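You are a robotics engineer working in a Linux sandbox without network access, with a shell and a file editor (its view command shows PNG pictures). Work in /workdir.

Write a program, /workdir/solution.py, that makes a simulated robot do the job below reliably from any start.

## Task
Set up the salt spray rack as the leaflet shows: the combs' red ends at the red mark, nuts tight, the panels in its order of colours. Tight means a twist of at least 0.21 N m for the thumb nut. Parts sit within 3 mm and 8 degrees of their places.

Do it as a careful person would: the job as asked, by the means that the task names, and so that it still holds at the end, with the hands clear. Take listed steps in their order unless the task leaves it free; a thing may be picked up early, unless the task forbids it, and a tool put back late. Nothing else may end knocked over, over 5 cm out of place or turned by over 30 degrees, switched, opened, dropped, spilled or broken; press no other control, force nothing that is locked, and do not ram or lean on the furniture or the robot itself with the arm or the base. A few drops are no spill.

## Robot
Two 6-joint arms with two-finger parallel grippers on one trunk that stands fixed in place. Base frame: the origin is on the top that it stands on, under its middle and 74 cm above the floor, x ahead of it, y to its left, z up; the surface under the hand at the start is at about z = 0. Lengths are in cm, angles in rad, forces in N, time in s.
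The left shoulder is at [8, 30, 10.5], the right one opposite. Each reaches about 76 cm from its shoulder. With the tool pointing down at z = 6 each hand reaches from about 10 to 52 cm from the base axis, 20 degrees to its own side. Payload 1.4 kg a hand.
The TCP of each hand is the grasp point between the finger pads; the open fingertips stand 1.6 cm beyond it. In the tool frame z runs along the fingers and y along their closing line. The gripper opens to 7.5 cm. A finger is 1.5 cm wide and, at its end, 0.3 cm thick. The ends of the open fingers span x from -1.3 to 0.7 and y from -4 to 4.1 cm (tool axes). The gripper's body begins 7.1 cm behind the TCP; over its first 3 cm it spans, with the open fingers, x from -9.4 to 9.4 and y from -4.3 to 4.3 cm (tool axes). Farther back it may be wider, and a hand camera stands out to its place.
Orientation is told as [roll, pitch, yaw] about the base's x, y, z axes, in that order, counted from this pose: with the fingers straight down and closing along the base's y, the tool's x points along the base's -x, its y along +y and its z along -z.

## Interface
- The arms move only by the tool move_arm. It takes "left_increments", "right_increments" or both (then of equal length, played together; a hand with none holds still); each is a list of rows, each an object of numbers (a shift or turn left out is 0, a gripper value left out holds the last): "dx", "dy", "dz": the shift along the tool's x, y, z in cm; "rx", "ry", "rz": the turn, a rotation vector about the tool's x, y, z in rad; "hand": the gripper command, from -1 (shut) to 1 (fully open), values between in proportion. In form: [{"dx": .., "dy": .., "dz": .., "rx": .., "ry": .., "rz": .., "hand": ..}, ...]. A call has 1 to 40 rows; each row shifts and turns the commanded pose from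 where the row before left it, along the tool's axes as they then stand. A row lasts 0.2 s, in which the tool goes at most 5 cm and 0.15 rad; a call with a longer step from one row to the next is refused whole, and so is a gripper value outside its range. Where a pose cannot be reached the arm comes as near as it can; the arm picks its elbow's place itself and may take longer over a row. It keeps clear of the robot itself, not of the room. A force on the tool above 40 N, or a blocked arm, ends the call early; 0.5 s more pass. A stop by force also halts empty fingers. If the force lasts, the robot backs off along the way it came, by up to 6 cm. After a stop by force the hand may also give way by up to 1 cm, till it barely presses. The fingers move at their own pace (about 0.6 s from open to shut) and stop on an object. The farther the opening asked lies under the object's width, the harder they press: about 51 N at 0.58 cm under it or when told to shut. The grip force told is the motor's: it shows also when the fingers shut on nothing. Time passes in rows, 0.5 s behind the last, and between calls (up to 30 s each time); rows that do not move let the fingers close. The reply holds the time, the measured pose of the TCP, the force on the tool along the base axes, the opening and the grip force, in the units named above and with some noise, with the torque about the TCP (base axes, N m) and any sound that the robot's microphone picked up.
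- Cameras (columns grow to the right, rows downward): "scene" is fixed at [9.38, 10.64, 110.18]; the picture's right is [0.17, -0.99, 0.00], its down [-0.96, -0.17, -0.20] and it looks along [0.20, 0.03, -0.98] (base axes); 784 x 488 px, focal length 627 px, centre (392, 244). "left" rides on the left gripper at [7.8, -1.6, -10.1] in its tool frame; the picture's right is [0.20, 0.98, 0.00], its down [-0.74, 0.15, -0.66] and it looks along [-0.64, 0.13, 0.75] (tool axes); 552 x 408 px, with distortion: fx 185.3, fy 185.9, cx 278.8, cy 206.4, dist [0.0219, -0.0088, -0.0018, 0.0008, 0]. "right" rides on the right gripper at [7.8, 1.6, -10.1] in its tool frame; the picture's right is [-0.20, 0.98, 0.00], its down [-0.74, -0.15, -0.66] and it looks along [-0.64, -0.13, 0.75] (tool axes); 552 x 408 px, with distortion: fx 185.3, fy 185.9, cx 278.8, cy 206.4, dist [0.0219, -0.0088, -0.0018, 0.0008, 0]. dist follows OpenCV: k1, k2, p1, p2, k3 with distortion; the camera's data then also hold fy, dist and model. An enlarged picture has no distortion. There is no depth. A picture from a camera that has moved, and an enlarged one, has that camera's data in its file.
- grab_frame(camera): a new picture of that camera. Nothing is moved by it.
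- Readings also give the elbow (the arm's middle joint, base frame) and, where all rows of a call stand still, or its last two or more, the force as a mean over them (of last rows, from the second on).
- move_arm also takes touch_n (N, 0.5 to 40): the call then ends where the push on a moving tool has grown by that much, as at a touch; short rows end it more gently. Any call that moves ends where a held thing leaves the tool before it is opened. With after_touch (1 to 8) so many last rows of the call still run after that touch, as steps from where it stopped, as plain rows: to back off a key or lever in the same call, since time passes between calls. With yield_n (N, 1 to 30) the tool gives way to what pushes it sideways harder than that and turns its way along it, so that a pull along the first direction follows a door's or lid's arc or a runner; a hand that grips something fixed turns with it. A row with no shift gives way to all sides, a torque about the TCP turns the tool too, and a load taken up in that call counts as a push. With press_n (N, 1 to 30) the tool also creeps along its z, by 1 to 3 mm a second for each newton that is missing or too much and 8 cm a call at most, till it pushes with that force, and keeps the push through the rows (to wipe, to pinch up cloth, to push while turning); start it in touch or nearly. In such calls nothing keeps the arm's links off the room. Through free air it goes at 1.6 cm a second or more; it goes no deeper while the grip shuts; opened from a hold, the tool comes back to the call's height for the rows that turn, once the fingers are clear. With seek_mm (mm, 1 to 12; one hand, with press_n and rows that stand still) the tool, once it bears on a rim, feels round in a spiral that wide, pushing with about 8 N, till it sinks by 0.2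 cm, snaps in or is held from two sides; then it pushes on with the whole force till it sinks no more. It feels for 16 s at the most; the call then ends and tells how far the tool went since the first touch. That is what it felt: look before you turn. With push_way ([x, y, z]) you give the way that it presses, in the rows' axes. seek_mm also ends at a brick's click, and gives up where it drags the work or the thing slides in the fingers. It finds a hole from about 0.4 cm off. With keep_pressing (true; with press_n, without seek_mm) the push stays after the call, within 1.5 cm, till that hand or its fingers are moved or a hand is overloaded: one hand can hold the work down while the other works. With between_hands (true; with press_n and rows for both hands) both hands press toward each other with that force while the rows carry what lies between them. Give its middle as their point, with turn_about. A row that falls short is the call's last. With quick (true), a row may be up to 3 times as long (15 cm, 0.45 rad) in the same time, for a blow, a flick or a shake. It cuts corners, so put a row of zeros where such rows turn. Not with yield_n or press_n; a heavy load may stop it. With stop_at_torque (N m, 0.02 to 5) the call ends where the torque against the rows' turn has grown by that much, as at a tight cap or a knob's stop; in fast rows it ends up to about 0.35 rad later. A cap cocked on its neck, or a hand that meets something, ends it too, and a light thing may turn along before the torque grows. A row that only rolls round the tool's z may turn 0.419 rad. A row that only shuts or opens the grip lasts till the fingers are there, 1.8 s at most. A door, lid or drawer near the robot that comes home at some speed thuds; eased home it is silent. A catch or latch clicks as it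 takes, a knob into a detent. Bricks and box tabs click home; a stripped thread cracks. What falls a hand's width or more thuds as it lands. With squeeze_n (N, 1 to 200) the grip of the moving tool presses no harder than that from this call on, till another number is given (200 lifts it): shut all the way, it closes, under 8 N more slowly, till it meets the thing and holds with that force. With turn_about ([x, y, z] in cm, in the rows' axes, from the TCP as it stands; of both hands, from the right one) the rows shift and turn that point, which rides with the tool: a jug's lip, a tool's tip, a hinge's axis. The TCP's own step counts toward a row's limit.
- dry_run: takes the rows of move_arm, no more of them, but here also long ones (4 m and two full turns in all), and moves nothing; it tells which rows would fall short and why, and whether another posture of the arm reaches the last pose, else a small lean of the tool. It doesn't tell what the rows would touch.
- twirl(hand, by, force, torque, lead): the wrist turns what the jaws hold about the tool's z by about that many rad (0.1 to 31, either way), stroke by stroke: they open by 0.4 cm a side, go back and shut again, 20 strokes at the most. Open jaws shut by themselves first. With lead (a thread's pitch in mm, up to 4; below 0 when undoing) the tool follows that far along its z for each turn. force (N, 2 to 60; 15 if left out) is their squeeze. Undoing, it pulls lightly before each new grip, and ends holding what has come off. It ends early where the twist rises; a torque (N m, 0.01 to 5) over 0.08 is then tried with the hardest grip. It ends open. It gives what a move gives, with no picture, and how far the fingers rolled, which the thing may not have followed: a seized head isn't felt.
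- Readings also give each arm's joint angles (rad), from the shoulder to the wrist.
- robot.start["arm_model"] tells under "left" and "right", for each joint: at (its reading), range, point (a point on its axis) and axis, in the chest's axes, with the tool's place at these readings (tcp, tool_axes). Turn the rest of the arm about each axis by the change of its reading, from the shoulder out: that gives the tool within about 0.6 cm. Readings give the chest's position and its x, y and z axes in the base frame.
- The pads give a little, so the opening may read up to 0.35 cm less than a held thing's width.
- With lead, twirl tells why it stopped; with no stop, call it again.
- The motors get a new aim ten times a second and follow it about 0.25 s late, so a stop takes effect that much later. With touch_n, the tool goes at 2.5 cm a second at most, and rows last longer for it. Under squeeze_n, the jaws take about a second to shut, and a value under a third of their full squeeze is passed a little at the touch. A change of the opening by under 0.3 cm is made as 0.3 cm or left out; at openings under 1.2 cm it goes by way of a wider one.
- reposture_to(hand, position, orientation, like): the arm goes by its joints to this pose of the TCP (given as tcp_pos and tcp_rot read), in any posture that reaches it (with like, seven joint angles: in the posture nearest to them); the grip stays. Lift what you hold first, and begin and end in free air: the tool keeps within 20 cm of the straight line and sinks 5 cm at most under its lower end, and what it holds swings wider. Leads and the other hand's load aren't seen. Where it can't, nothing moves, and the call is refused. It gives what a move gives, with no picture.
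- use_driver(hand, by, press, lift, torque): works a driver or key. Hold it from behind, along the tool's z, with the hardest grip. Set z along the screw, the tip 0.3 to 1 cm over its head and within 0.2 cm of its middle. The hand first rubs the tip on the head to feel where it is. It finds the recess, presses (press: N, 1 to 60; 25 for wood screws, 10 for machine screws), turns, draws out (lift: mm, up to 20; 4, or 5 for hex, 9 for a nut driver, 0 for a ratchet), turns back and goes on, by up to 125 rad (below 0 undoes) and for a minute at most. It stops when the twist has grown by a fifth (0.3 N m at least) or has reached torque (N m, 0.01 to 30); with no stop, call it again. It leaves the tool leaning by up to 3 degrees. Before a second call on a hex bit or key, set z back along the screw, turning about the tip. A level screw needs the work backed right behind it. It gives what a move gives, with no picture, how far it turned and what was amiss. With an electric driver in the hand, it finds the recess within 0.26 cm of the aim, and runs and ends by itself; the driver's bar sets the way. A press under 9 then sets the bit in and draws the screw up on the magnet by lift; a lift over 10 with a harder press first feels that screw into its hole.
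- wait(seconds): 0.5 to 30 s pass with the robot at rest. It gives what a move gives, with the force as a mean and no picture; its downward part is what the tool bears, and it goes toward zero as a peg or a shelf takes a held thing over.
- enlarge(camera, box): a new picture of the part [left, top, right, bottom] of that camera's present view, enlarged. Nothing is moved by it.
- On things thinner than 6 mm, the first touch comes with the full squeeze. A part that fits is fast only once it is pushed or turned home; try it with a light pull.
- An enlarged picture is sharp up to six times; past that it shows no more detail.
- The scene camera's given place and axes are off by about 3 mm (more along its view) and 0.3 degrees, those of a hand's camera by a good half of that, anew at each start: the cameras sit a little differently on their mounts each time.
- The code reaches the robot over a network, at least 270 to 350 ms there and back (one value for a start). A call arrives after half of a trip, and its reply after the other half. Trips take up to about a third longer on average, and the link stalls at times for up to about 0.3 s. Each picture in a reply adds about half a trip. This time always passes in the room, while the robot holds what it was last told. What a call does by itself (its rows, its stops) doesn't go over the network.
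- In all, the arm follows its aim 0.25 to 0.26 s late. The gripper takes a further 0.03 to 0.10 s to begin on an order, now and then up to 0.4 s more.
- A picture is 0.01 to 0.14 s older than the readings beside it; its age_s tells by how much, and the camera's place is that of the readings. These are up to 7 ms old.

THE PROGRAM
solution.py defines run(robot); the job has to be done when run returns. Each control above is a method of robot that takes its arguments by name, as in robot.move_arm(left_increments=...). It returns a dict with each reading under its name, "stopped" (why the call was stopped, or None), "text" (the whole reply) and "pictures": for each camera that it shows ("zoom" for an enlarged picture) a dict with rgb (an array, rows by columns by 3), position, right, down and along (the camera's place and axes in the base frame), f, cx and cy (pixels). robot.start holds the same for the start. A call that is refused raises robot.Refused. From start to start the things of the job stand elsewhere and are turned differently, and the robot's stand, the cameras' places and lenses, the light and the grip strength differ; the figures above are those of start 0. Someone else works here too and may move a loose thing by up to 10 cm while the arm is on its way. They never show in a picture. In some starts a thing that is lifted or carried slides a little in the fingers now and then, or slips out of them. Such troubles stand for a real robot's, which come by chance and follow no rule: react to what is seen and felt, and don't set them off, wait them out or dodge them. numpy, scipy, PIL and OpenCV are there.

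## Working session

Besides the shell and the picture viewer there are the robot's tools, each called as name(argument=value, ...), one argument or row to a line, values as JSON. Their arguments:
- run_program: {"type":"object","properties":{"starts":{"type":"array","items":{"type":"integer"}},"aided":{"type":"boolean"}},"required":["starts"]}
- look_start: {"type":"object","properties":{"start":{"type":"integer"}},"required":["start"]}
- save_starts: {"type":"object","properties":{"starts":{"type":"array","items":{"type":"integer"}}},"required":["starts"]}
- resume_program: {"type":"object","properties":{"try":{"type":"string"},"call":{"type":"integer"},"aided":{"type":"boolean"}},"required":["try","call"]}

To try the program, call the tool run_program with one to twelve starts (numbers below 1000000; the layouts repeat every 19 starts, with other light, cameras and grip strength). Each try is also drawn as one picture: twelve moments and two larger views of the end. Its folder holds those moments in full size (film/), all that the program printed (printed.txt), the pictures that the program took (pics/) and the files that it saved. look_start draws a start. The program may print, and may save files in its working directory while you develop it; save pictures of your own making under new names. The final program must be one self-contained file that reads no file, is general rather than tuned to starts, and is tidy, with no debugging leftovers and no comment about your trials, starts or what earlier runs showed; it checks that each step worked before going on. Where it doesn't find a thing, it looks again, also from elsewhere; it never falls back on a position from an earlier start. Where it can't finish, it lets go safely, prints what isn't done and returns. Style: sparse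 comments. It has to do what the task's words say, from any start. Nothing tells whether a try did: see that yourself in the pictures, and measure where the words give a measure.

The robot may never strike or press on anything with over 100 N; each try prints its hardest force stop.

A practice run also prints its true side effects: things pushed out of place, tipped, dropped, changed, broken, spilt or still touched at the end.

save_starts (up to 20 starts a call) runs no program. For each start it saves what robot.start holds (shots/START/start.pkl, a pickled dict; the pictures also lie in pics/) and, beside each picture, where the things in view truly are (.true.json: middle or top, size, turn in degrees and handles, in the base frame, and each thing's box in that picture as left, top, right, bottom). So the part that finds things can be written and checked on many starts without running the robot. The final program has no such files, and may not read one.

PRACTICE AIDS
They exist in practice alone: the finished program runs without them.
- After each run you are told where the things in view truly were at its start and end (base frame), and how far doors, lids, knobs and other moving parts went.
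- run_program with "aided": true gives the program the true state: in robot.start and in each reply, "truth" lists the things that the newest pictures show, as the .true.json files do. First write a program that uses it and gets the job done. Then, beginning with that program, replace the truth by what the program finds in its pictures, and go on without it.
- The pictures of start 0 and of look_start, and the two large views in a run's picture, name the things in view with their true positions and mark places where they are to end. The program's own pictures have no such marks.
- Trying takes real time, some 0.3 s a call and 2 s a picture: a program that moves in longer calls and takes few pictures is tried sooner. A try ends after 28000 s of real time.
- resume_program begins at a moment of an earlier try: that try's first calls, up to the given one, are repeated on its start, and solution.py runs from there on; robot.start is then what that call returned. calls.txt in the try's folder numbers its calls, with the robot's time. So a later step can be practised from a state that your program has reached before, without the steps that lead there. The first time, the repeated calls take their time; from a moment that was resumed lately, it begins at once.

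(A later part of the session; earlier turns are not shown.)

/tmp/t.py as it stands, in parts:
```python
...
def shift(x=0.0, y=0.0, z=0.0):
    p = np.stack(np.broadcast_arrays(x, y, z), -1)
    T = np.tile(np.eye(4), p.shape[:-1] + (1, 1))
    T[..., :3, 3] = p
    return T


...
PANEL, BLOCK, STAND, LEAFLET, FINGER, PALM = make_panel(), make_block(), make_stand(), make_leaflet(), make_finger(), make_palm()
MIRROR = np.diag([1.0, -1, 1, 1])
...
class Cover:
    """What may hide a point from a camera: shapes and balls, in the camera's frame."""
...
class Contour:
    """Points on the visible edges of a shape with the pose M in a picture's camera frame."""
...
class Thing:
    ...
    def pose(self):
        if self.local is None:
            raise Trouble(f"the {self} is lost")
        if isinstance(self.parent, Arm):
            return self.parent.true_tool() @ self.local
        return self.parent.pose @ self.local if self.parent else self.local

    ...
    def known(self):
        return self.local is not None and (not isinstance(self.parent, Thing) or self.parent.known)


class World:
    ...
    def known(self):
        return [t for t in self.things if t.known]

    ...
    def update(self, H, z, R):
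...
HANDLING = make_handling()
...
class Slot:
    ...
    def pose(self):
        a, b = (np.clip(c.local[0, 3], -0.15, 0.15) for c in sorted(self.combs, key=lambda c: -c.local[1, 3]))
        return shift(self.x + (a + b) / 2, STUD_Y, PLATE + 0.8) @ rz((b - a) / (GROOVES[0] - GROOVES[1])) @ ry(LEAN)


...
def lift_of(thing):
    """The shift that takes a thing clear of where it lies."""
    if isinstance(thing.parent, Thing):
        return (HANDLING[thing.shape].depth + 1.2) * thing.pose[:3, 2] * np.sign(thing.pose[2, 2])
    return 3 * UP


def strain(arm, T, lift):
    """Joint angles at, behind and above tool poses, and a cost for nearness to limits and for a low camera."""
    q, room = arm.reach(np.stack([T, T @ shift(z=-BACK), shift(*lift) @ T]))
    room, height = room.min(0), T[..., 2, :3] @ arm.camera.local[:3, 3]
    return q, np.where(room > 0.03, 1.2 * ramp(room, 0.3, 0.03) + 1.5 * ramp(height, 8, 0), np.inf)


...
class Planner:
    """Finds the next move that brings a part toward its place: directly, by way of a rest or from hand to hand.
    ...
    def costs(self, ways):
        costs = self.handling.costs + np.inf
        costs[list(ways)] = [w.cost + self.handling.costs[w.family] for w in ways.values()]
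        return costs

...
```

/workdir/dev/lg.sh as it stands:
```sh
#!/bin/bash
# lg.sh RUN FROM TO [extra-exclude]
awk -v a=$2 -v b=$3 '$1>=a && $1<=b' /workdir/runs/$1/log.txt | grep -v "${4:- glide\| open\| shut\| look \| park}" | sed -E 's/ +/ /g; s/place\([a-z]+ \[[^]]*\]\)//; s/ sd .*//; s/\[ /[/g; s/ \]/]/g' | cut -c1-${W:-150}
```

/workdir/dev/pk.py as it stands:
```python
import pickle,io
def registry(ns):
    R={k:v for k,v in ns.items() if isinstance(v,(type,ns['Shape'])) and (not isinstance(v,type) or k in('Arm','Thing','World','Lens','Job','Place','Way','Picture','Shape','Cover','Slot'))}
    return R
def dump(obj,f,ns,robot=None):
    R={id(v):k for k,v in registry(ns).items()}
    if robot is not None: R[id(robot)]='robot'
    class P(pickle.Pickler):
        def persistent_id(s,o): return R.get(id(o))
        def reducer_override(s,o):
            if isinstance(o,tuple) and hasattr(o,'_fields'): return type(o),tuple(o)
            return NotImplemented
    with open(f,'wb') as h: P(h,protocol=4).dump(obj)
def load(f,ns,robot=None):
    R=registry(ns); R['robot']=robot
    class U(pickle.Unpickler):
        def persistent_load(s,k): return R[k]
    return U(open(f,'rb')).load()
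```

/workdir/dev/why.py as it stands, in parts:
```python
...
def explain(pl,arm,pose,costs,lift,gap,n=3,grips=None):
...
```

```bash
cd /workdir/dev; export OMP_NUM_THREADS=1 OPENBLAS_NUM_THREADS=1; cat why.py y1.py; cat ../src/p5_plan.py; W=170 ./lg.sh 044_start34 150 260 'settle|look ' | head -90
```

```text
from viz import *
def why(world,room,q,opening):
    X=room.points(room.arm.true_frames(q[None]),opening); r=room.balls[:,3]; out={}
    h=X[...,2]-r; h=(h+np.abs(room.finger)*np.interp(h,(0.05,0.2,1.2),(0,0.7,0)))[0]; out[f'table@{room.balls[h.argmin(),:3].round(1).tolist()}']=h.min()
    keep=room.solids
    for t in [None]+world.known():
        room.solids=[]; room.add(FIXTURES if t is None else t.shape,np.eye(4) if t is None else t.pose)
        g=[room.gaps(X[:,i:i+1],r[i:i+1],3.0)[0] for i in range(len(r))]; i=int(np.argmin(g))
        if g[i]<1: out[f'{t.shape.name if t else "fix"}{world.things.index(t) if t else ""}@{room.balls[i,:3].round(1).tolist()}L{room.balls[i,4]:.0f}']=g[i]
    room.solids=keep
    out['own']=room.own_gap(q,opening)[0]
    return {k:round(float(v),2) for k,v in sorted(out.items(),key=lambda kv:kv[1]) if v<0.6}
def explain(pl,arm,pose,costs,lift,gap,n=3,grips=None):
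    h=pl.handling; fam=np.flatnonzero(np.isfinite(costs)); poses=pose@h.twins; grips=pl.grips if grips is None else grips
    q,cost=strain(arm,poses[:,None]@grips[fam],lift); j,i=np.nonzero(np.isfinite(cost))
    if not len(i): print('   ',arm.name,'none reachable'); return
    op=np.minimum(h.spans[fam[i]]+gap,OPEN)
    C=np.array([pl.rooms[arm].clearance(Q[j,i],1.5,op) for Q in q])
    for k in np.argsort(-C.min(0))[:n]:
        s=C[:,k].argmin(); T=arm.true_tool(q[s,j[k],i[k]])
        print('     ',arm.name,'fam',fam[i[k]],'clear',C[:,k],'q',(q[s,j[k],i[k]]/DEG).round(),'z',T[:3,2],why(pl.world,pl.rooms[arm],q[s,j[k],i[k]],op[k]))
from viz import *
import pk
def load(s):
    w=pk.load(f'../worlds/start{s}.pkl',vars(TT)); w.passing=False
    for a in w.arms: a.q=REST.copy(); a.barred=[]
    return w
def starts(w,t):
    p=Planner(w,t,0.2); h=p.handling
    for arm in w.arms:
        q,cost=strain(arm,(t.pose@h.twins)[:,None]@h.approaches,lift_of(t))
        ok=np.isfinite(cost); print(arm.name,'reachable',ok.sum(),'of',ok.size)
        j,i=np.nonzero(ok)
        if len(i):
            c=np.array([p.rooms[arm].clearance(Q[j,i],1.5,np.minimum(h.spans[i]+1.1,OPEN)) for Q in q])
            print(' clear',(c.min(0)>0.08).sum(), 'best',np.sort(c.min(0))[::-1][:5])
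        print(' starts',[(f,round(x.cost,1),h.final[f]) for f,x in p.starts(arm,h.costs,1500).items()][:10])
if __name__=='__main__':
    w=load(5)
    for t in w.all(BAR): print(t.pose[:3,3]); starts(w,t)
    w=load(7)
    for t in w.all(FUNNEL): print(t.pose); starts(w,t)
    w=load(3)
    for t in w.all(NUT): print(t.pose); starts(w,t)

# ---------------------------------------------------------------- keeping clear

FIXTURES = Shape("fixtures")
FIXTURES.solid(lathe([(5.6, 0), (5.6, 9)], n=12))
FIXTURES.solid(np.vstack([circle(4.2, 9, n=8), circle(5.5, 60, (-22, 0), 8)]))
FIXTURES.solid(lathe([(3, 54), (3, 70)], n=8))
FIXTURES.solid(box(64, 100, -150, 150, 0, 14))
FIXTURES.solid(box(75, 100, -150, 150, 0, 100))
for _y in (-30, 30):
    FIXTURES.solid(box(2.3, 9.7, _y - 10.2, _y + 10.2, 0, 0.8))
UNSEEN = Shape("unseen")
UNSEEN.solid(box(-10, 80, -150, 150, 0, 12))
UNSEEN.solid(box(52, 80, -150, 150, 0, 30))


def between(X, r, Y, R):
    """The least distance between two sets of balls."""
    X, Y = X.astype(np.float32), Y.astype(np.float32)
    squares = (X * X).sum(-1)[..., None] - 2 * X @ np.swapaxes(Y, -1, -2) + (Y * Y).sum(-1)[..., None, :]
    return (np.sqrt(np.maximum(squares, 0)) - (R + r[:, None]).astype(np.float32)).min((-1, -2))


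class Room:
    """Clearance of an arm and its load, with the other arm where it is or at the partner's joint angles."""

    def __init__(self, world, arm, without=None, partner=None):
        self.arm, self.wall = arm, world.table[1] + 8
        self.balls = arm_balls(arm.side, 0.0)
        if arm.held and arm.held is not without:
            B = arm.held.shape.balls
            self.balls = np.vstack([self.balls, np.c_[apply(arm.held.local, B[:, :3]), B[:, 3], np.full(len(B), 6)]])
        index = np.arange(len(self.balls))
        self.solids = []
        self.finger = np.select([index < len(FINGER.balls), index < 2 * len(FINGER.balls)], [1, -1], 0)
        self.add(FIXTURES, np.eye(4))
        if not world.surveyed:
            self.add(UNSEEN, np.eye(4), self.balls[:, 4] < 2)
        for thing in world.known():
            if thing is not without and thing is not arm.held:
                self.add(thing.shape, thing.pose)
        other = world.other(arm)
        column = np.c_[np.linspace(other.root - 7 * UP, other.root + 2 * UP, 3), np.full(3, 5.5)]
        B = world.balls(other, other.q if partner is None else partner)
        B[:, 3] += 2.0 * ((B[:, 4] < 6) | (not world.passing))
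        self.other = np.vstack([B[:, :4], column])

    def add(self, shape, pose, exempt=np.False_):
        for S, V in zip(shape.solids, shape.corners):
            V = apply(pose, V)
            self.solids.append((S @ inv(pose), V.min(0), V.max(0), exempt))

    def points(self, F, opening=None):
        X = np.empty((len(F), len(self.balls), 3))
        for link in np.unique(self.balls[:, 4]):
            on = self.balls[:, 4] == link
            X[:, on] = apply(F[:, int(link)], self.balls[on, :3])
        half = np.reshape(self.arm.width if opening is None else opening, (-1, 1)) / 2
        return X + self.finger[:, None] * (half * F[:, 6, :3, 1])[:, None]

    def gaps(self, X, r, cap):
        """The distance of each set of balls from the things in the room."""
        gap = np.minimum(self.wall - X[..., 1] - r, cap)
        low, high = X.min(0) - r[:, None] - cap, X.max(0) + r[:, None] + cap
        for planes, lo, hi, exempt in self.solids:
            near = np.flatnonzero(((high > lo) & (low < hi)).all(1) & ~exempt)
            if len(near):
                Y = X[:, near]
                out = np.maximum(lo - Y, Y - hi)
                outside = norm(np.maximum(out, 0), axis=2) + np.minimum(out.max(2), 0)
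                i, j = np.nonzero(outside - r[near] < cap)
                d = np.maximum((Y[i, j] @ planes[:, :3].T + planes[:, 3]).max(1), outside[i, j]) - r[near[j]]
                gap[i, near[j]] = np.minimum(gap[i, near[j]], d)
        return gap.min(1)

    def own_gap(self, Q, opening=None):
        """How far the hand is from where the robot, going by its readings, would stop it short of its own body."""
        F, hand = self.arm.frames(np.atleast_2d(Q)), self.balls[:, 4] == 6
        X, r = self.points(F, opening)[:, hand], self.balls[hand, 3] - 1.1 * (self.balls[hand, 3] == 2.5)
        out = np.abs(np.abs(X) - [6, 30, 0]) - [4.1, 10.8, 5.9]
        shoulder, upper = F[:, 1, None, :3, 3], (F[:, 2] - F[:, 1])[:, None, :3, 3]
        along = np.clip(((X - shoulder) * upper).sum(-1, keepdims=True) / 26.4 ** 2, 0, 1)
        gaps = (norm(np.maximum(out, 0), axis=-1) + np.minimum(out.max(-1), 0), norm(X - shoulder, axis=-1) - 5.15,
                norm(X - shoulder - along * upper, axis=-1) - 4.4)
        return (np.min(gaps, 0) - r).min(1)

    def clearance(self, Q, cap=4.0, opening=None):
        X, r = self.points(self.arm.true_frames(np.atleast_2d(Q)), opening), self.balls[:, 3]
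        height = X[..., 2] - r
        height += np.abs(self.finger) * np.interp(height, (0.05, 0.2, 1.2), (0, 0.7, 0))
        gap = np.minimum.reduce([height.min(1), self.gaps(X, r, cap), self.own_gap(Q, opening)])
        C, R = self.other[:, :3], self.other[:, 3]
        reach = r[:, None, None] + R[:, None] + cap
        close = ((X.max(0)[:, None] + reach > C) & (X.min(0)[:, None] - reach < C)).all(2)
        mine, theirs = close.any(1), close.any(0)
        if mine.any():
            gap = np.minimum(gap, between(X[:, mine], r[mine], C[theirs], R[theirs]))
        return gap

    def route(self, start, goal):
        """Joint waypoints that keep clear, the more so the farther they are from both ends."""
        ends = np.array([start, goal])
        tight, tips = self.clearance(ends), self.arm.true_tool(ends)

        def spare(Q):
            away = norm(self.arm.true_tool(Q)[:, None, :3, 3] - tips[:, :3, 3], axis=2)
            wanted = np.minimum((np.minimum(tight, 0.8 * tight) - 0.05 + slope * away).min(1), 1 + 6 * slope)
            return np.where(self.arm.bars(Q), -1, self.clearance(Q, 2.5) - wanted)

        backs = self.arm.reach(tips[:, None] @ shift(z=-np.array([2.0, 5, 9])))
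        for count, slope in ((60, 0.2), (200, 0.2), (120, 0.1), (200, 0.06), (500, 0.04)):
            t = np.clip(RNG.uniform(-0.4, 1.4, (count, 1)), 0, 1)
            lift = RNG.uniform(0, 1, (count, 1)) ** 2 * [0, -0.55, -0.35, 0, 0, 0]
            noise = RNG.normal(size=(count, 6)) * RNG.choice([0.03, 0.1, 0.3], (count, 1))
            drawn = start + t * (goal - start) + lift + noise
            end = RNG.integers(2, size=count)
            raised, room = self.arm.reach(shift(*(RNG.normal(size=(3, count)) * 2 + RNG.uniform(2, 14, count) * UP[:, None]))
                                          @ tips[end] @ ry(RNG.normal(size=count) * 0.3))
            nodes = np.clip(np.vstack([drawn, raised[room > 0], backs[0][backs[1] > 0], REST]), LOW, HIGH)
            nodes = np.vstack([ends, nodes[spare(nodes) > 0]])
            X = self.points(self.arm.true_frames(nodes))
            lowness = ramp((X[..., 2] - self.balls[:, 3]).min(1), 13, 4)
            length = norm((nodes[:, None] - nodes) * LEVERS, axis=2)
            cost = length * (1 + lowness + lowness[:, None]) + 4
            checked = np.zeros(cost.shape, bool)
            for _ in range(count * 2):
                total, before = dijkstra(cost, indices=0, return_predecessors=True)
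                if total[1] > 1e5:
                    break
                chain = [1]
                while chain[0] != 0:
                    chain.insert(0, before[chain[0]])
                for i, j in zip(chain, chain[1:]):
                    if not checked[i, j]:
                        checked[i, j] = checked[j, i] = True
                        if spare(np.linspace(nodes[i], nodes[j], int(length[i, j] / 1.2) + 3)[1:-1]).min() < 0:
                            cost[i, j] = cost[j, i] = 1e6
                            break
                else:
                    return nodes[chain]
        raise Trouble(f"no clear way for the {self.arm.name} arm")

    def paced(self, corners):
        """Rows along a route, shorter where there is little room."""
        rows = []
        for a, b in zip(corners, corners[1:]):
            length = norm((b - a) * LEVERS)
            s = np.linspace(0, length, int(length / 0.7) + 3)
            Q = np.linspace(a, b, len(s))
            pace = np.minimum(0.5 + self.clearance(Q), 1.5 + 0.6 * np.minimum(s, length - s))
            time = np.r_[0, np.cumsum(np.diff(s) / np.maximum(pace[1:], 0.6))]
            marks = np.linspace(0, time[-1], int(time[-1]) + 2)[1:]
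            rows += list(a + np.interp(marks, time, s / max(length, 1e-9))[:, None] * (b - a))
        return rows

 153 243s settle 0.86
 154 244s touch -0.28 [0.2 -0.1 0.06] [0.09 -0.58 0.07] aim [0.22 -0.09] [0.25 -0.1]
 154 244s push_home left comb7  .
 155 246s glide left [26.11 -3.57 4.06] [-61. 28. -4. -35. -5. -30.]
 156 246s look scene zoom {base1:True comb8:True comb7:True}
 157 246s look left zoom {base1:True comb8:True}
 158 246s look left zoom {base1:True comb8:True comb7:True}
 158 246s = watch True [-0.03 0.01 0.06] [-0.17 0.17 -0.07]
 158 246s leave left comb7 
 159 250s let_go left comb7
 160 251s open 4.08 -> 4.07
 162 254s glide left [26.03 -2.94 7.09] [-61. 26. -8. -28. -5. -31.]
 163 254s look scene zoom {base1:True comb7:True comb8:True}
 164 254s look left zoom {base1:True comb7:True}
 165 254s look left zoom {base1:True comb7:True comb8:True}
 165 254s = watch True [-0.01 -0. 0.01] [-0.15 -0.11 -0.04]
 165 254s deliver* [bar11 bar12] 
 165 254s plan bar11 [3.71 way(0.8 right f173 t0 o4.0) [[0. 0. 0.]]]
 165 254s plan bar12 None
 165 254s pick* bar11 way(0.8 right f173 t0 o4.0)
 165 254s park left
 167 264s travel left [23.97 30.36 24.3] [0. -29. 8. -8. 0. -0.]
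 167 264s grasp bar11 way(0.8 right f173 t0 o4.0)
 168 265s open 4.00 -> 4.07
 170 270s travel right [52.96 -46.76 7.65] [-26. 41. -31. -29. 27. 60.]
 171 270s look right {leaflet0:True bar11:True}
 172 270s look right zoom {bar11:True}
 174 275s glide right [55.4 -45.11 3.85] [-23. 44. -27. -38. 26. 56.]
 175 275s look right zoom {bar11:True}
 176 278s glide right [55.99 -44.63 2.29] [-22. 45. -26. -41. 26. 55.]
 180 284s settle 0.80
 181 285s shut 200 -> 1.90
 183 288s glide right [55.9 -44.66 4.62] [-22. 45. -31. -35. 26. 56.]
 183 288s check_hold right
 183 288s find_again right bar11
 184 288s plan bar11 [2.83 way(0.0 right f173 t0 o0.0) [[0. 0. 0.]]]
 184 288s insert* bar11  [0. 0. 0.]
 184 288s bring right bar11  [0. 0. 0.]
 184 288s park left
 186 296s travel right [23.2 -18.98 10.98] [44. -34. 42. -35. -21. -44.]
 187 296s look right {leaflet0:True base1:True funnel3:True funnel4:True cylinder5:True cylinder6:True comb7:True comb8:True nut10:True bar11:True stand13:True}
 188 296s look right zoom {base1:True comb7:True comb8:True bar11:True}
 188 296s = watch True [-0.03 -0.02 6.78] [0.11 -0.08 0.34]
 190 301s glide right [23.11 -19.08 7.42] [45. -35. 51. -43. -21. -45.]
 190 301s enter right bar11  .
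 191 301s look right zoom {base1:True comb7:True comb8:True bar11:True}
 191 301s = watch True [0.03 -0.05 3.29] [-0.41 -0.26 -0.28]
 193 305s settle 0.98
 194 305s look right zoom {base1:True comb7:True comb8:True bar11:True}
 194 305s = watch True [0.03 0.01 2.75] [0.21 -0.01 -0.3]
 201 316s settle 0.88
 203 318s touch -0.37 [-0.07 0.16 1.98] [2.07 1.52 -0.23] aim [0. 0.] [-0.06 0.04]
 203 318s push_home right bar11  .
 205 321s glide right [23.02 -19. 5.38] [45. -34. 55. -48. -21. -45.]
 207 323s glide right [23.04 -19.14 4.19] [45. -34. 58. -51. -21. -44.]
 208 324s glide right [22.99 -19.05 4.18] [45. -34. 58. -51. -21. -44.]
 209 324s look right zoom {base1:True comb7:True comb8:True bar11:True}
 209 324s = watch True [-0.01 0.04 0.09] [-0.85 -0.14 0.15]
 209 324s leave right bar11 
 210 326s let_go right bar11
 211 328s open 2.60 -> 2.58
 213 330s glide right [21.34 -18.98 7.39] [50. -38. 52. -40. -23. -50.]
 214 330s look right zoom {base1:True comb7:True comb8:True bar11:True}
 214 330s = watch True [0.02 0.05 0.07] [0.42 -0.33 0.24]
 214 330s deliver* [bar12] 
 214 330s plan bar12 None
 214 330s plan bar12 None
 214 330s recover
 214 330s plan bar12 None
 214 330s plan bar12 None
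 214 330s recover
 214 330s plan bar12 None
 214 330s plan bar12 None
 214 330s recover
 214 330s plan bar12 None
 214 330s plan bar12 None
 214 330s recover
 214 330s plan bar12 None
 214 330s plan bar12 None
 214 330s recover
 214 330s plan bar12 None
 214 330s plan bar12 None
 214 330s recover
 214 330s plan bar12 None
 214 330s plan bar12 None
 214 330s recover
 214 330s plan bar12 None
 214 330s plan bar12 None
 214 330s recover
 214 330s plan bar12 None
```

View /workdir/runs/044_start34/film.png

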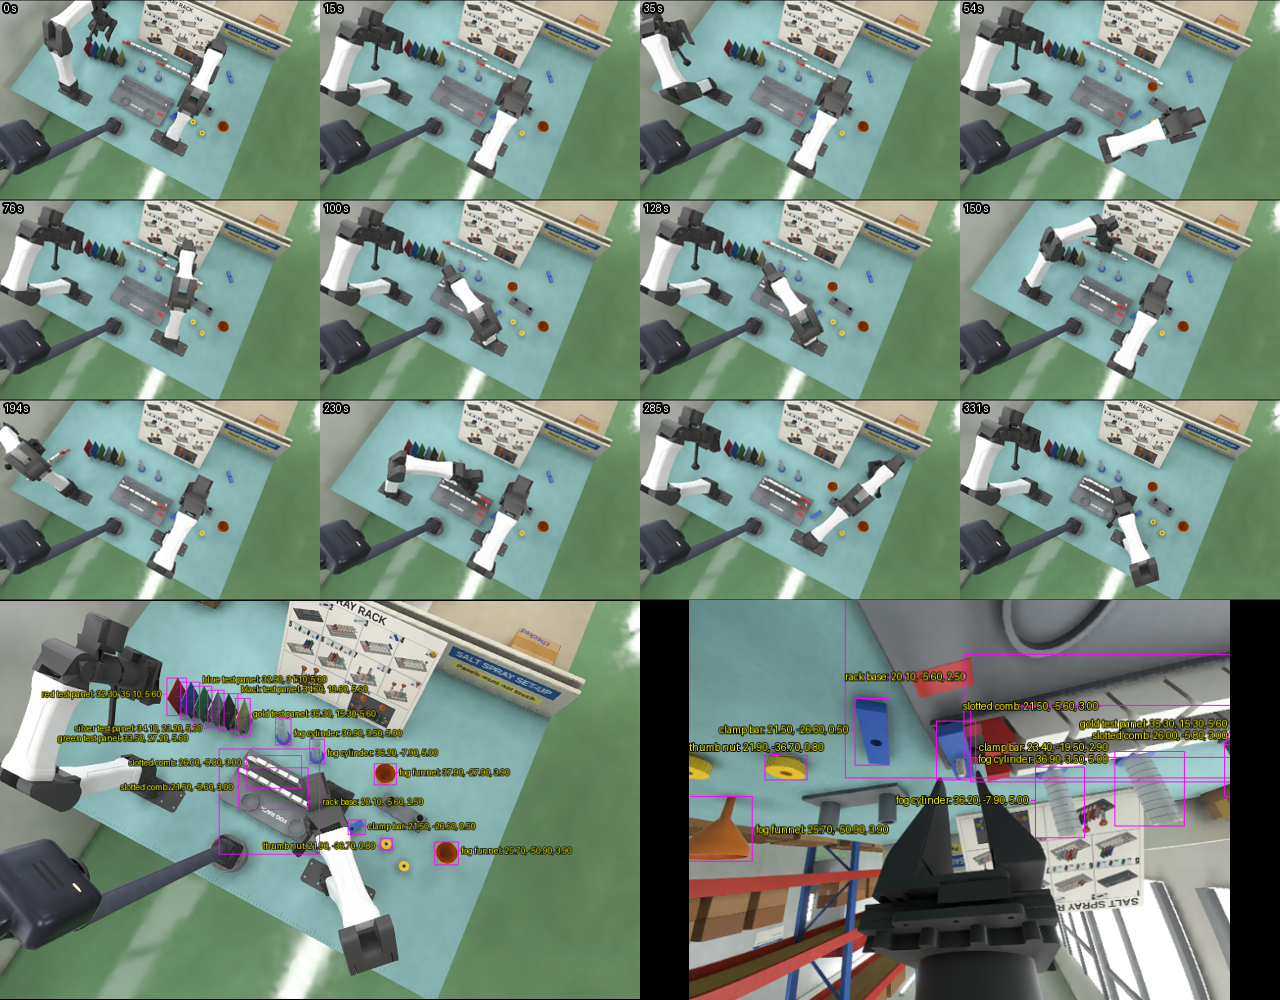

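```bash
cd /workdir/dev; export OMP_NUM_THREADS=1 OPENBLAS_NUM_THREADS=1; cat > y13.py <<'E'
from why import *
import pk
j=pk.load('../runs/044_start34/st/job214.pkl',vars(TT)); w=j.world
t=w.things[12]; print(t.pose); p=Planner(w,t,0.2); h=p.handling
for x in w.known(): print(x.shape.name, x.pose[:3,3])
for arm in w.arms:
    q,cost=strain(arm,(t.pose@h.twins)[:,None]@h.approaches,lift_of(t)); print(arm.name,np.isfinite(cost).sum())
    explain(p,arm,t.pose,h.costs,lift_of(t),1.1,6,h.approaches)
E
python y13.py; cat t13.py; ls ../worlds
```

```text
[[ 0.88  0.48  0.   32.57]
 [-0.48  0.88  0.   34.37]
 [-0.   -0.    1.    0.5 ]
 [ 0.    0.    0.    1.  ]]
leaflet [53.06 -5.41  0.08]
base [20.06 -5.14  0.  ]
block [33.64 25.75 -0.02]
funnel [ 25.65 -50.48  -0.01]
funnel [ 38.02 -27.55  -0.23]
cylinder [36.97  3.9  -0.  ]
cylinder [36.23 -7.5  -0.02]
comb [25.97 -5.37  1.39]
comb [21.52 -5.18  1.41]
nut [ 18.62 -43.12   0.  ]
nut [ 21.89 -36.3   -0.01]
bar [ 23.24 -19.04   2.96]
bar [32.57 34.37  0.5 ]
stand [ 32.19 -36.72   0.01]
panel [32.28 35.68  0.62]
panel [32.93 31.71  0.6 ]
panel [33.43 27.72  0.57]
panel [33.91 23.8   0.57]
panel [34.68 19.84  0.57]
panel [35.29 15.9   0.56]
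left 532
      left fam 408 clear [ 0.02  0.2  -0.01] q [ 19.  32.  -3. -10.  -5.  17.] z [-0.28 -0.2  -0.94] {'panel14@[0.2, -0.8, -2.8]L6': -0.01}
      left fam 19 clear [ 0.02  0.2  -0.01] q [ 19.  32.  -3. -10.  -5.  17.] z [-0.28 -0.2  -0.94] {'panel14@[0.2, -0.8, -2.8]L6': -0.01}
      left fam 13 clear [-0.24  1.5   0.08] q [ 34.  29.  14. -24. -22.  49.] z [-0.03 -0.5  -0.87] {'block2@[0.5, 0.2, 1.5]L6': -0.24, 'panel14@[0.5, -0.2, 1.5]L6': 0.09}
      left fam 418 clear [-0.24  1.5   0.08] q [ 34.  29.  14. -24. -22.  49.] z [-0.03 -0.5  -0.87] {'block2@[0.5, 0.2, 1.5]L6': -0.24, 'panel14@[0.5, -0.2, 1.5]L6': 0.09}
      left fam 336 clear [-0.3   0.36 -0.07] q [ 18.  32.   3. -17.  -5.  18.] z [-0.28 -0.2  -0.94] {'panel14@[-0.2, 0.0, -7.4]L6': -0.3, 'block2@[-0.1, -0.2, 1.5]L6': -0.19, 'bar12@[-1.2, 0.2, 0.7]L6': 0.23}
      left fam 91 clear [-0.3   0.36 -0.07] q [ 18.  32.   3. -17.  -5.  18.] z [-0.28 -0.2  -0.94] {'panel14@[-0.2, 0.0, -7.4]L6': -0.3, 'block2@[-0.1, -0.2, 1.5]L6': -0.19, 'bar12@[-1.2, 0.2, 0.7]L6': 0.23}
right 22
      right fam 456 clear [-4.4  -4.4  -4.27] q [  57.   78.  -26. -147.   64.   88.] z [-0.52  0.86 -0.  ] {'table@[-0.2, 3.0, -7.4]': -4.4, 'panel19@[0.0, 0.0, 0.0]L4': -4.38, 'block2@[0.0, 0.0, 0.0]L4': -4.25, 'panel18@[-4.4, 0.0, -13.8]L6': -3.08, 'panel17@[-4.4, 0.0, -10.5]L6': -2.05, 'panel16@[-1.5, -1.2, -5.6]L6': -1.24, 'panel15@[-0.9, -0.6, -1.5]L6': -0.54, 'base1@[21.0, 0.0, 6.0]L2': -0.16, 'cylinder5@[16.3, 0.0, 6.0]L2': 0.47, 'comb7@[16.3, 0.0, 6.0]L2': 0.55, 'panel14@[0.5, -0.2, 1.5]L6': 0.55, 'bar12@[0.5, -0.2, 1.5]L6': 0.57}
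      right fam 449 clear [-4.4  -4.4  -4.27] q [  57.   78.  -26. -147.   64.   88.] z [-0.52  0.86 -0.  ] {'table@[-0.2, 3.0, -7.4]': -4.4, 'panel19@[0.0, 0.0, 0.0]L4': -4.38, 'block2@[0.0, 0.0, 0.0]L4': -4.25, 'panel18@[-4.4, 0.0, -13.8]L6': -3.08, 'panel17@[-4.4, 0.0, -10.5]L6': -2.05, 'panel16@[-1.5, -1.2, -5.6]L6': -1.24, 'panel15@[-0.9, -0.6, -1.5]L6': -0.54, 'base1@[21.0, 0.0, 6.0]L2': -0.16, 'cylinder5@[16.3, 0.0, 6.0]L2': 0.47, 'comb7@[16.3, 0.0, 6.0]L2': 0.55, 'panel14@[0.5, -0.2, 1.5]L6': 0.55, 'bar12@[0.5, -0.2, 1.5]L6': 0.57}
      right fam 442 clear [-4.4  -4.4  -3.73] q [  58.   83.  -38. -141.   64.   88.] z [-0.52  0.86 -0.  ] {'table@[-0.2, 3.0, -7.4]': -4.4, 'block2@[-4.4, 0.0, -10.5]L6': -4.33, 'panel17@[-4.4, 0.0, -10.5]L6': -3.63, 'panel18@[-4.4, 0.0, -13.8]L6': -3.13, 'panel19@[0.0, 0.0, 0.0]L4': -2.71, 'panel16@[-2.9, -3.0, -7.4]L6': -1.36, 'panel15@[-1.8, -0.8, -2.8]L6': -0.88, 'panel14@[0.5, -0.2, 0.7]L6': -0.3, 'base1@[21.0, 0.0, 6.0]L2': 0.51, 'cylinder5@[16.3, 0.0, 6.0]L2': 0.51, 'bar12@[0.5, -0.2, 1.5]L6': 0.57}
      right fam 463 clear [-4.4  -4.4  -3.73] q [  58.   83.  -38. -141.   64.   88.] z [-0.52  0.86 -0.  ] {'table@[-0.2, 3.0, -7.4]': -4.4, 'block2@[-4.4, 0.0, -10.5]L6': -4.33, 'panel17@[-4.4, 0.0, -10.5]L6': -3.63, 'panel18@[-4.4, 0.0, -13.8]L6': -3.13, 'panel19@[0.0, 0.0, 0.0]L4': -2.71, 'panel16@[-2.9, -3.0, -7.4]L6': -1.36, 'panel15@[-1.8, -0.8, -2.8]L6': -0.88, 'panel14@[0.5, -0.2, 0.7]L6': -0.3, 'base1@[21.0, 0.0, 6.0]L2': 0.51, 'cylinder5@[16.3, 0.0, 6.0]L2': 0.51, 'bar12@[0.5, -0.2, 1.5]L6': 0.57}
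      right fam 432 clear [-4.4  -4.4  -2.71] q [  55.   81.  -35. -142.   52.  -92.] z [-0.28  0.96 -0.  ] {'table@[-8.2, -3.0, -7.4]': -4.4, 'panel19@[0.0, 0.0, 0.0]L4': -2.71, 'block2@[-0.2, 0.0, -7.4]L6': -2.24, 'panel18@[-4.4, 0.0, -13.8]L6': -1.94, 'panel17@[-4.4, 0.0, -10.5]L6': -1.9, 'cylinder5@[16.3, 0.0, 6.0]L2': -1.44, 'panel16@[-2.1, 1.0, -4.3]L6': -1.08, 'panel15@[-1.9, 0.4, -0.3]L6': -0.39, 'bar12@[-0.6, 0.2, 1.5]L6': 0.57}
      right fam 473 clear [-4.4  -4.4  -2.71] q [  55.   81.  -35. -142.   52.  -92.] z [-0.28  0.96 -0.  ] {'table@[-8.2, -3.0, -7.4]': -4.4, 'panel19@[0.0, 0.0, 0.0]L4': -2.71, 'block2@[-0.2, 0.0, -7.4]L6': -2.24, 'panel18@[-4.4, 0.0, -13.8]L6': -1.94, 'panel17@[-4.4, 0.0, -10.5]L6': -1.9, 'cylinder5@[16.3, 0.0, 6.0]L2': -1.44, 'panel16@[-2.1, 1.0, -4.3]L6': -1.08, 'panel15@[-1.9, 0.4, -0.3]L6': -0.39, 'bar12@[-0.6, 0.2, 1.5]L6': 0.57}
from viz import *
import pk
def sim(f,verbose=False):
    w=pk.load(f,vars(TT)); out=[]; placed=[]; t0=time.time()
    w.passing=False
    for a in w.arms: a.q=REST.copy(); a.barred=[]
    order=list(np.array(w.all(PANEL))[[2,4,1,5,0,3]])
    order=list(np.array(w.all(PANEL))[RNG.permutation(6)]) if SHUFFLE else order
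    SE=dict(SEATS); SE[PANEL]=shift(SLOTS, STUD_Y, PLATE + 0.8) @ ry(LEAN)
    for shape,pose in [(sh,p) for sh in (COMB,BAR,NUT,PANEL,CYLINDER,FUNNEL) for p in (SE[sh][::-1] if sh is PANEL else SE[sh])]:
        parts=[order.pop(0)] if shape is PANEL else [t for t in w.all(shape) if t not in placed and t.known]
        place=Place(w.base,pose,HANDLING[shape].depth); s=shape.name[:3]+':'
        for it in range(12):
            t,plan=next_move(w,parts,place,placed,0.2); h=HANDLING[t.shape]
            if not plan or it==11:
                s+='FAIL'
                for a in w.arms: a.held=None
                t=parts[0]; t.parent,t.local=w.base,pose; placed.append(t); break
            c,way,(where,how)=plan
            if not isinstance(t.parent,Arm): t.last=t.pose; t.parent,t.local=way.arm,inv(h.grips[way.family]); way.arm.held,way.arm.family=t,way.family; s+=('' if t in parts else f'[{t}]')+f'{way.arm.name[0].upper()}{c:.0f}'+('e' if h.widths[way.family]==7 else '')+('s' if h.spans[way.family]!=h.widths[way.family] else '')
            elif isinstance(how,Way): t.parent.held=None; t.parent,t.local=how.arm,inv(h.grips[how.family]); how.arm.held,how.arm.family=t,how.family; s+='h'
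            elif where is place: t.parent.held=None; t.parent,t.local=w.base,pose@(shift(z=-1.7) if shape is NUT else np.eye(4)); placed.append(t); break
            else: t.parent.held=None; t.parent,t.local=where.parent,where.pose@how; s+='>'+(where.parent.shape.name[:2] if where.parent else '')
        out.append(s if len(s)>6 or int(s[5])>5 else s[4:])
    print(f.split('/')[-1][5:-4],f'{time.time()-t0:.0f}s',*out,flush=True)
SHUFFLE=False
if __name__=='__main__':
    from multiprocessing import Pool
    Pool(2).map(sim,[f'../worlds/start{s}.pkl' for s in sys.argv[1:] or range(19)],1)
start0.pkl
start1.pkl
start10.pkl
start11.pkl
start12.pkl
start13.pkl
start14.pkl
start15.pkl
start16.pkl
start17.pkl
start18.pkl
start2.pkl
start3.pkl
start4.pkl
start5.pkl
start6.pkl
start7.pkl
start8.pkl
start9.pkl
```

```bash
cd /workdir/dev; grep -n "bar12\|block2" ../runs/044_start34/log.txt | head -20 | cut -c1-260; echo; grep -n "found\|forget" ../runs/044_start41/log.txt | cut -c1-200 | head -50
```

```text
11:   7     9s   found bar12 [32.67 34.5   0.5 ]
15:   9     9s   found block2 [33.78 25.81 -0.  ]
16:   9     9s   look scene zoom {leaflet0:True base1:True funnel3:True cylinder5:True comb7:True comb8:True nut9:True bar11:True bar12:True}
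18:  10     9s   look scene zoom {leaflet0:True base1:True block2:True cylinder5:True comb7:True comb8:True panel14:True panel15:True panel16:True panel17:True panel18:True panel19:True}
21:  13    24s   look left  {leaflet0:True base1:True block2:True funnel3:True cylinder5:True cylinder6:True comb7:True comb8:True nut9:True bar11:True panel14:True panel15:True panel16:True panel17:True panel18:True panel19:True}
23:  16    30s   look left  {leaflet0:True block2:True cylinder5:True cylinder6:True comb7:True comb8:True panel14:True panel15:True panel16:True panel17:True panel18:True panel19:True}
25:  19    35s   look left  {block2:True panel14:True panel15:True}
130: 119   194s     look left  {leaflet0:True base1:True block2:True cylinder5:True cylinder6:True comb7:True green panel16:True silver panel17:True black panel18:True gold panel19:True}
180: 165   254s  deliver* [bar11 bar12] place(base [-13.8  -3.7   2.9])
182: 165   254s   plan bar12 None
228: 214   330s  deliver* [bar12] place(base [13.8 -3.7  2.9])
229: 214   330s   plan bar12 None
230: 214   330s   plan bar12 None
232: 214   330s   plan bar12 None
233: 214   330s   plan bar12 None
235: 214   330s   plan bar12 None
236: 214   330s   plan bar12 None
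238: 214   330s   plan bar12 None
239: 214   330s   plan bar12 None
241: 214   330s   plan bar12 None

4:   7     8s   found leaflet0 [54.21 19.5   0.  ]
5:   7     8s   found funnel3 [ 42.9  -38.83  -0.11]
6:   7     8s   found funnel4 [ 23.52 -39.61  -0.11]
7:   7     8s   found comb7 [47.74 -6.16 -0.  ]
8:   7     8s   found comb8 [42.3  30.05 -0.  ]
9:   7     8s   found nut9 [ 24.3  -23.67  -0.  ]
10:   7     8s   found nut10 [ 16.49 -24.52  -0.  ]
11:   7     8s   found bar11 [ 21.52 -12.72   0.5 ]
12:   7     8s   found bar12 [  8.45 -17.11   0.5 ]
13:   7     8s   found stand13 [22.33 44.84  0.  ]
15:   8     8s   found cylinder5 [ 36.71 -21.28  -0.  ]
16:   8     8s   found cylinder6 [ 55.43 -20.75  -0.  ]
19:  10     8s   found block2 [21.66 44.99 -0.  ]
22:  13    23s   found base1 [25.52  9.63 -0.  ]
```

```bash
cd /workdir/dev; export OMP_NUM_THREADS=1 OPENBLAS_NUM_THREADS=1; grep -n "f116\|TROUBLE" ../runs/044_start41/log.txt | head -8 | cut -c1-200; cat > y14.py <<'E'
from lk import *
j=pk.load(glob.glob('../runs/044_start41/st/job*.pkl')[0],vars(TT)); w=j.world
h=HANDLING[PANEL]; 
class Pic(Lens):
    def __init__(s,l): s.__dict__.update(l.__dict__)
for shape in (PANEL,):
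  h=HANDLING[shape]
  for f,G in enumerate(h.grips):
    out=[]
    for arm in w.arms:
        tool=inv(arm.camera.mount); wd=h.widths[f]
        cover=Cover([(FINGER, tool @ k @ shift(y=wd / 2), 0.18) for k in (np.eye(4), MIRROR)]+[(PALM,tool,0.3)],np.zeros((0,4)))
        c=Contour(Pic(arm.camera.lens),shape,tool@inv(G),cover)
        out+= [len(c.X),int((c.X[:,2]<2).sum()) if len(c.X) else 0]
    X=(G@shift(z=0.7))[:3,3]
    if f%2==0: line=f'{f:3d} at {X} pitch {np.degrees(np.arctan2(-G[1,2],-G[2,2])):5.0f} cost {h.costs[f]:.1f} {out}'
    else: print(line,'| flip',out)
E
python y14.py | awk 'NR%2==1'
```

```text
506: 675  1119s   plan green panel16 [2.34 way(0.6 left f116 t1 o2.2) [place(base [ 7.54 -3.7   2.2 ]) [0. 0. 0.]]]
507: 675  1119s   pick* green panel16 way(0.6 left f116 t1 o2.2)
510: 677  1125s    grasp green panel16 way(0.6 left f116 t1 o2.2)
523: 696  1150s    check_hold TROUBLE the green panel is not seen in the hand
524: 696  1150s   pick TROUBLE the green panel is not seen in the hand
526: 697  1152s   plan green panel16 [1.80 way(0.0 left f116 t0 o0.0) [place(base [ 7.53 -3.7   2.2 ]) [0. 0. 0.]]]
534: 704  1168s     check_hold TROUBLE the green panel is not seen in the hand
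535: 704  1168s    bring TROUBLE the green panel is not seen in the hand
  0 at [0.  0.  8.7] pitch   -64 cost 0.4 [153, 44, 151, 44] | flip [54, 0, 54, 0]
  4 at [0.  0.  8.7] pitch   -48 cost 0.3 [138, 44, 137, 43] | flip [66, 3, 65, 1]
  8 at [0.  0.  8.7] pitch   -32 cost 0.2 [116, 41, 116, 40] | flip [63, 11, 63, 11]
 12 at [0.  0.  8.7] pitch   -16 cost 0.1 [98, 38, 99, 39] | flip [68, 23, 67, 21]
 16 at [0.  0.  8.7] pitch    -0 cost 0.0 [83, 33, 81, 33] | flip [82, 33, 82, 33]
 20 at [0.  0.  8.7] pitch    16 cost 0.1 [69, 23, 66, 20] | flip [99, 39, 98, 38]
 24 at [-0.   0.   8.7] pitch    32 cost 0.2 [64, 12, 62, 10] | flip [116, 41, 116, 39]
 28 at [0.  0.  8.7] pitch    48 cost 0.3 [66, 4, 65, 1] | flip [140, 43, 137, 44]
 32 at [-0.   0.   8.7] pitch    64 cost 0.4 [54, 0, 53, 0] | flip [153, 44, 152, 44]
 36 at [ 0.  -1.1  8.7] pitch   -32 cost 0.3 [114, 41, 112, 40] | flip [86, 16, 86, 16]
 40 at [ 0.  -1.1  8.7] pitch   -16 cost 0.2 [93, 39, 93, 39] | flip [83, 25, 83, 24]
 44 at [ 0.  -1.1  8.7] pitch    -0 cost 0.1 [73, 32, 71, 29] | flip [94, 36, 93, 34]
 48 at [ 0.  -1.1  8.7] pitch    16 cost 0.2 [54, 18, 51, 17] | flip [106, 38, 106, 37]
 52 at [-0.  -1.1  8.7] pitch    32 cost 0.3 [41, 6, 42, 5] | flip [120, 40, 119, 40]
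 56 at [ 0.  -1.1  8.7] pitch    48 cost 0.4 [42, 0, 42, 0] | flip [149, 45, 146, 43]
 60 at [-0.  -1.1  8.7] pitch    64 cost 0.5 [40, 0, 41, 0] | flip [164, 38, 161, 35]
 64 at [ 0.  -1.1  8.7] pitch    80 cost 0.6 [39, 0, 38, 0] | flip [161, 41, 158, 38]
 68 at [-0.   1.1  8.7] pitch   -88 cost 0.7 [151, 44, 149, 43] | flip [44, 0, 45, 0]
 72 at [0.  1.1 8.7] pitch   -72 cost 0.6 [165, 39, 162, 36] | flip [39, 0, 37, 0]
 76 at [0.  1.1 8.7] pitch   -56 cost 0.5 [158, 40, 156, 38] | flip [40, 0, 40, 0]
 80 at [0.  1.1 8.7] pitch   -40 cost 0.4 [133, 44, 132, 44] | flip [44, 3, 41, 0]
 84 at [0.  1.1 8.7] pitch   -24 cost 0.3 [112, 39, 113, 39] | flip [47, 13, 46, 12]
 88 at [0.  1.1 8.7] pitch    -8 cost 0.2 [100, 37, 100, 36] | flip [62, 24, 60, 22]
 92 at [-0.   1.1  8.7] pitch     8 cost 0.2 [90, 29, 88, 28] | flip [84, 37, 82, 35]
 96 at [0.  1.1 8.7] pitch    24 cost 0.3 [86, 20, 83, 18] | flip [103, 40, 102, 40]
100 at [0.  1.1 8.7] pitch    40 cost 0.4 [87, 12, 87, 12] | flip [122, 42, 122, 42]
104 at [ 0.  -2.2  8.7] pitch   -16 cost 0.4 [86, 39, 84, 39] | flip [104, 29, 104, 28]
108 at [ 0.  -2.2  8.7] pitch    -0 cost 0.3 [64, 27, 63, 26] | flip [107, 32, 106, 33]
112 at [ 0.  -2.2  8.7] pitch    16 cost 0.4 [41, 16, 39, 15] | flip [115, 37, 115, 36]
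116 at [-0.  -2.2  8.7] pitch    32 cost 0.5 [19, 3, 16, 0] | flip [127, 41, 126, 41]
120 at [ 0.  -2.2  8.7] pitch    48 cost 0.6 [21, 0, 22, 0] | flip [147, 32, 143, 30]
124 at [-0.  -2.2  8.7] pitch    64 cost 0.7 [26, 0, 25, 0] | flip [178, 29, 176, 29]
128 at [ 0.  -2.2  8.7] pitch    80 cost 0.8 [174, 39, 172, 37] | flip [39, 0, 39, 0]
132 at [ 0.  -2.2  8.7] pitch   104 cost 1.0 [125, 68, 123, 67] | flip [126, 70, 123, 66]
136 at [0.  2.2 8.7] pitch   -88 cost 0.9 [40, 0, 39, 0] | flip [175, 39, 172, 38]
140 at [0.  2.2 8.7] pitch   -64 cost 0.7 [178, 30, 174, 27] | flip [25, 0, 24, 0]
144 at [0.  2.2 8.7] pitch   -48 cost 0.6 [145, 31, 143, 30] | flip [21, 0, 20, 0]
148 at [0.  2.2 8.7] pitch   -32 cost 0.5 [128, 41, 127, 41] | flip [17, 2, 13, 0]
152 at [0.  2.2 8.7] pitch   -16 cost 0.4 [115, 36, 114, 37] | flip [41, 15, 39, 14]
156 at [0.  2.2 8.7] pitch    -0 cost 0.3 [108, 34, 107, 33] | flip [64, 28, 62, 27]
160 at [0.  2.2 8.7] pitch    16 cost 0.4 [105, 29, 104, 28] | flip [86, 39, 85, 40]
164 at [ 0.  -2.8  7.8] pitch   -16 cost 1.1 [69, 36, 68, 34] | flip [117, 28, 117, 28]
168 at [ 0.  -2.8  7.8] pitch    -0 cost 1.0 [45, 25, 44, 24] | flip [114, 34, 114, 32]
172 at [ 0.  -2.8  7.8] pitch    16 cost 1.1 [27, 12, 25, 12] | flip [116, 36, 115, 36]
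176 at [-0.  -2.8  7.8] pitch    32 cost 1.2 [13, 0, 15, 0] | flip [136, 46, 134, 44]
180 at [ 0.  -2.8  7.8] pitch    48 cost 1.3 [162, 39, 159, 36] | flip [31, 0, 31, 0]
184 at [0.  2.8 7.8] pitch   -56 cost 1.4 [31, 0, 31, 0] | flip [161, 38, 157, 35]
188 at [0.  2.8 7.8] pitch   -32 cost 1.2 [136, 45, 134, 44] | flip [12, 0, 12, 0]
192 at [0.  2.8 7.8] pitch   -16 cost 1.1 [115, 37, 115, 36] | flip [25, 12, 24, 10]
196 at [0.  2.8 7.8] pitch    -0 cost 1.0 [114, 32, 113, 33] | flip [45, 24, 41, 21]
200 at [0.  2.8 7.8] pitch    16 cost 1.1 [118, 28, 117, 27] | flip [70, 36, 68, 34]
204 at [ 0.  -2.2  7. ] pitch    -0 cost 0.6 [64, 24, 62, 24] | flip [103, 34, 103, 33]
208 at [ 0.  -2.2  7. ] pitch    16 cost 0.7 [44, 12, 42, 12] | flip [108, 38, 107, 39]
212 at [-0.  -2.2  7. ] pitch    32 cost 0.8 [30, 1, 30, 0] | flip [136, 47, 134, 46]
216 at [ 0.  -2.2  7. ] pitch    48 cost 0.9 [176, 54, 176, 54] | flip [76, 0, 76, 0]
220 at [ 0.  -2.2  7. ] pitch    88 cost 1.2 [114, 52, 113, 51] | flip [103, 60, 101, 58]
224 at [0.  2.2 7. ] pitch   -96 cost 1.2 [103, 61, 101, 58] | flip [114, 53, 113, 50]
228 at [0.  2.2 7. ] pitch   -72 cost 1.1 [76, 0, 76, 0] | flip [176, 55, 175, 55]
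232 at [0.  2.2 7. ] pitch   -32 cost 0.8 [135, 47, 134, 47] | flip [29, 0, 28, 0]
236 at [0.  2.2 7. ] pitch   -16 cost 0.7 [108, 37, 108, 39] | flip [45, 14, 42, 12]
240 at [0.  2.2 7. ] pitch    -0 cost 0.6 [102, 33, 102, 32] | flip [62, 24, 61, 22]
244 at [ 0.  -2.2  5. ] pitch    72 cost 1.5 [97, 0, 95, 0] | flip [86, 0, 85, 0]
248 at [ 0.  -2.2  5. ] pitch    96 cost 1.6 [81, 67, 79, 66] | flip [90, 83, 89, 81]
252 at [-0.   2.2  5. ] pitch   -88 cost 1.6 [78, 56, 77, 53] | flip [79, 0, 78, 0]
256 at [ 0.  -2.2  2.5] pitch  -176 cost 3.2 [105, 62, 103, 62] | flip [69, 10, 66, 10]
260 at [ 0.  -2.2  2.5] pitch    72 cost 2.5 [118, 0, 115, 0] | flip [110, 0, 108, 0]
264 at [ 0.  -2.2  2.5] pitch    96 cost 2.6 [134, 0, 134, 0] | flip [67, 67, 66, 66]
268 at [ 0.  -2.2  2.5] pitch   128 cost 2.9 [180, 30, 175, 29] | flip [40, 40, 42, 41]
272 at [ 0.  -2.2  2.5] pitch   144 cost 3.0 [29, 28, 28, 28] | flip [125, 29, 123, 28]
276 at [ 0.  -2.2  2.5] pitch   160 cost 3.1 [39, 17, 36, 15] | flip [107, 42, 106, 42]
280 at [ 0.  -2.2  2.5] pitch   176 cost 3.2 [58, 13, 55, 12] | flip [58, 12, 56, 12]
284 at [0.  2.2 2.5] pitch  -168 cost 3.1 [108, 44, 107, 43] | flip [39, 18, 36, 16]
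288 at [0.  2.2 2.5] pitch  -152 cost 3.0 [125, 28, 123, 29] | flip [27, 26, 28, 28]
292 at [0.  2.2 2.5] pitch  -128 cost 2.9 [44, 43, 43, 43] | flip [180, 30, 175, 28]
296 at [0.  2.2 2.5] pitch   -96 cost 2.6 [67, 67, 67, 67] | flip [134, 0, 133, 0]
300 at [0.  2.2 2.5] pitch   -80 cost 2.5 [111, 0, 108, 0] | flip [118, 0, 114, 0]
304 at [0.  2.2 2.5] pitch   176 cost 3.2 [69, 10, 67, 10] | flip [104, 62, 103, 61]
308 at [0. 0. 9.] pitch    -0 cost 14.3 [141, 38, 141, 38] | flip [136, 32, 136, 32]
312 at [0. 0. 9.] pitch    -0 cost 14.1 [131, 34, 131, 34] | flip [135, 31, 137, 33]
316 at [0. 0. 9.] pitch    -0 cost 14.0 [131, 32, 131, 32] | flip [132, 34, 131, 32]
320 at [0. 0. 9.] pitch    -0 cost 14.1 [135, 32, 135, 34] | flip [130, 34, 132, 35]
324 at [0. 0. 9.] pitch    -0 cost 14.3 [136, 32, 136, 32] | flip [142, 39, 141, 38]
```

```bash
cd /workdir/runs; for d in */; do f=$d/log.txt; [ -f $f ] || continue; n=$(grep -n "left the tool" $f | head -1 | cut -d: -f1); [ -n "$n" ] && { echo "== $d  ($(grep -c 'STOPPED.*left the tool' $f))"; sed -n "$((n-5)),$((n+0))p" $f | cut -c1-150;  grep -c "shut" <(head -$n $f); }; done
```

```text
== 024_start13/  (1)
 355   722s  open 3.80 -> 3.82
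 358   735s  look right zoom {base1:True comb7:True comb8:True nut9:True bar12:True}
 358   735s   = watch True [ 0.07  0.06 -0.73] [-0.   -1.28 -0.  ] sd [0.02 0.02 0.05] [0.31 0.3  1.1 ]
 360   739s  settle 0.19
 361   740s  shut 12 -> 2.69
 363   754s  STOPPED move_arm stopped in row 17 (right hand): the held thing left the tool; the commanded pose is now the measured one
11
== 034_start20/  (1)
1433  2160s     glide left [30.89 48.51 11.09] [ 63.  -3.  37. -42. -38. 104.]
1434  2160s     look left zoom {blue panel15:True}
1436  2163s     glide left [31.69 48.36  9.97] [ 60.  -2.  39. -47. -38. 107.]
1439  2167s     settle 0.75
1440  2168s     shut 200 -> 0.13
1442  2172s    STOPPED move_arm stopped in row 8 (left hand): the held thing left the tool; the commanded pose is now the measured one
39
== 034_start22/  (1)
  40    68s     glide left [41.95 30.29  4.22] [ -7.  17.  13. -34.  -1. -92.]
  41    68s     look left zoom {comb8:True}
  43    71s     glide left [42.03 30.33  2.72] [ -7.  19.  14. -37.  -1. -92.]
  43    71s     settle 0.71
  44    72s     shut 200 -> 1.15
  46    76s    STOPPED move_arm stopped in row 8 (left hand): the held thing left the tool; the commanded pose is now the measured one
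1
== 034_start35/  (1)
1123  1594s     glide left [32.99 32.39 11.33] [  3.  -1.  17. -27.   2.  -1.]
1124  1594s     look left zoom {green panel17:True}
1126  1596s     glide left [33.4  32.43  9.92] [  3.   1.  19. -30.   2.  -1.]
1126  1596s     settle 0.72
1127  1598s     shut 200 -> 0.14
1129  1602s    STOPPED move_arm stopped in row 10 (left hand): the held thing left the tool; the commanded pose is now the measured one
29
== 044_start33/  (1)
  85   129s     glide left [43.78 -1.6   4.39] [-40.  42. -28. -31. -17. -51.]
  86   129s     look left zoom {comb7:True}
  87   132s     glide left [43.59 -2.08  2.63] [-40.  44. -27. -34. -17. -51.]
  88   133s     settle 0.99
  89   134s     shut 200 -> 1.14
  91   138s    STOPPED move_arm stopped in row 8 (left hand): the held thing left the tool; the commanded pose is now the measured one
2
== 044_start44/  (1)
 753  1348s     find_again left red panel14
 754  1348s   plan red panel14 [0.88 way(0.0 left f86 t0 o0.0) [place(base [-6.43 -3.7   2.2 ]) [0. 0. 0.]]]
 754  1348s   insert* red panel14 place(base [-6.43 -3.7   2.2 ]) [0. 0. 0.]
 754  1348s    bring left red panel14 place(base [-6.43 -3.7   2.2 ]) [0. 0. 0.]
 754  1348s     park right
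 756  1351s     STOPPED move_arm stopped in row 5 (left hand): the held thing left the tool; the commanded pose is now the measured one
37
```

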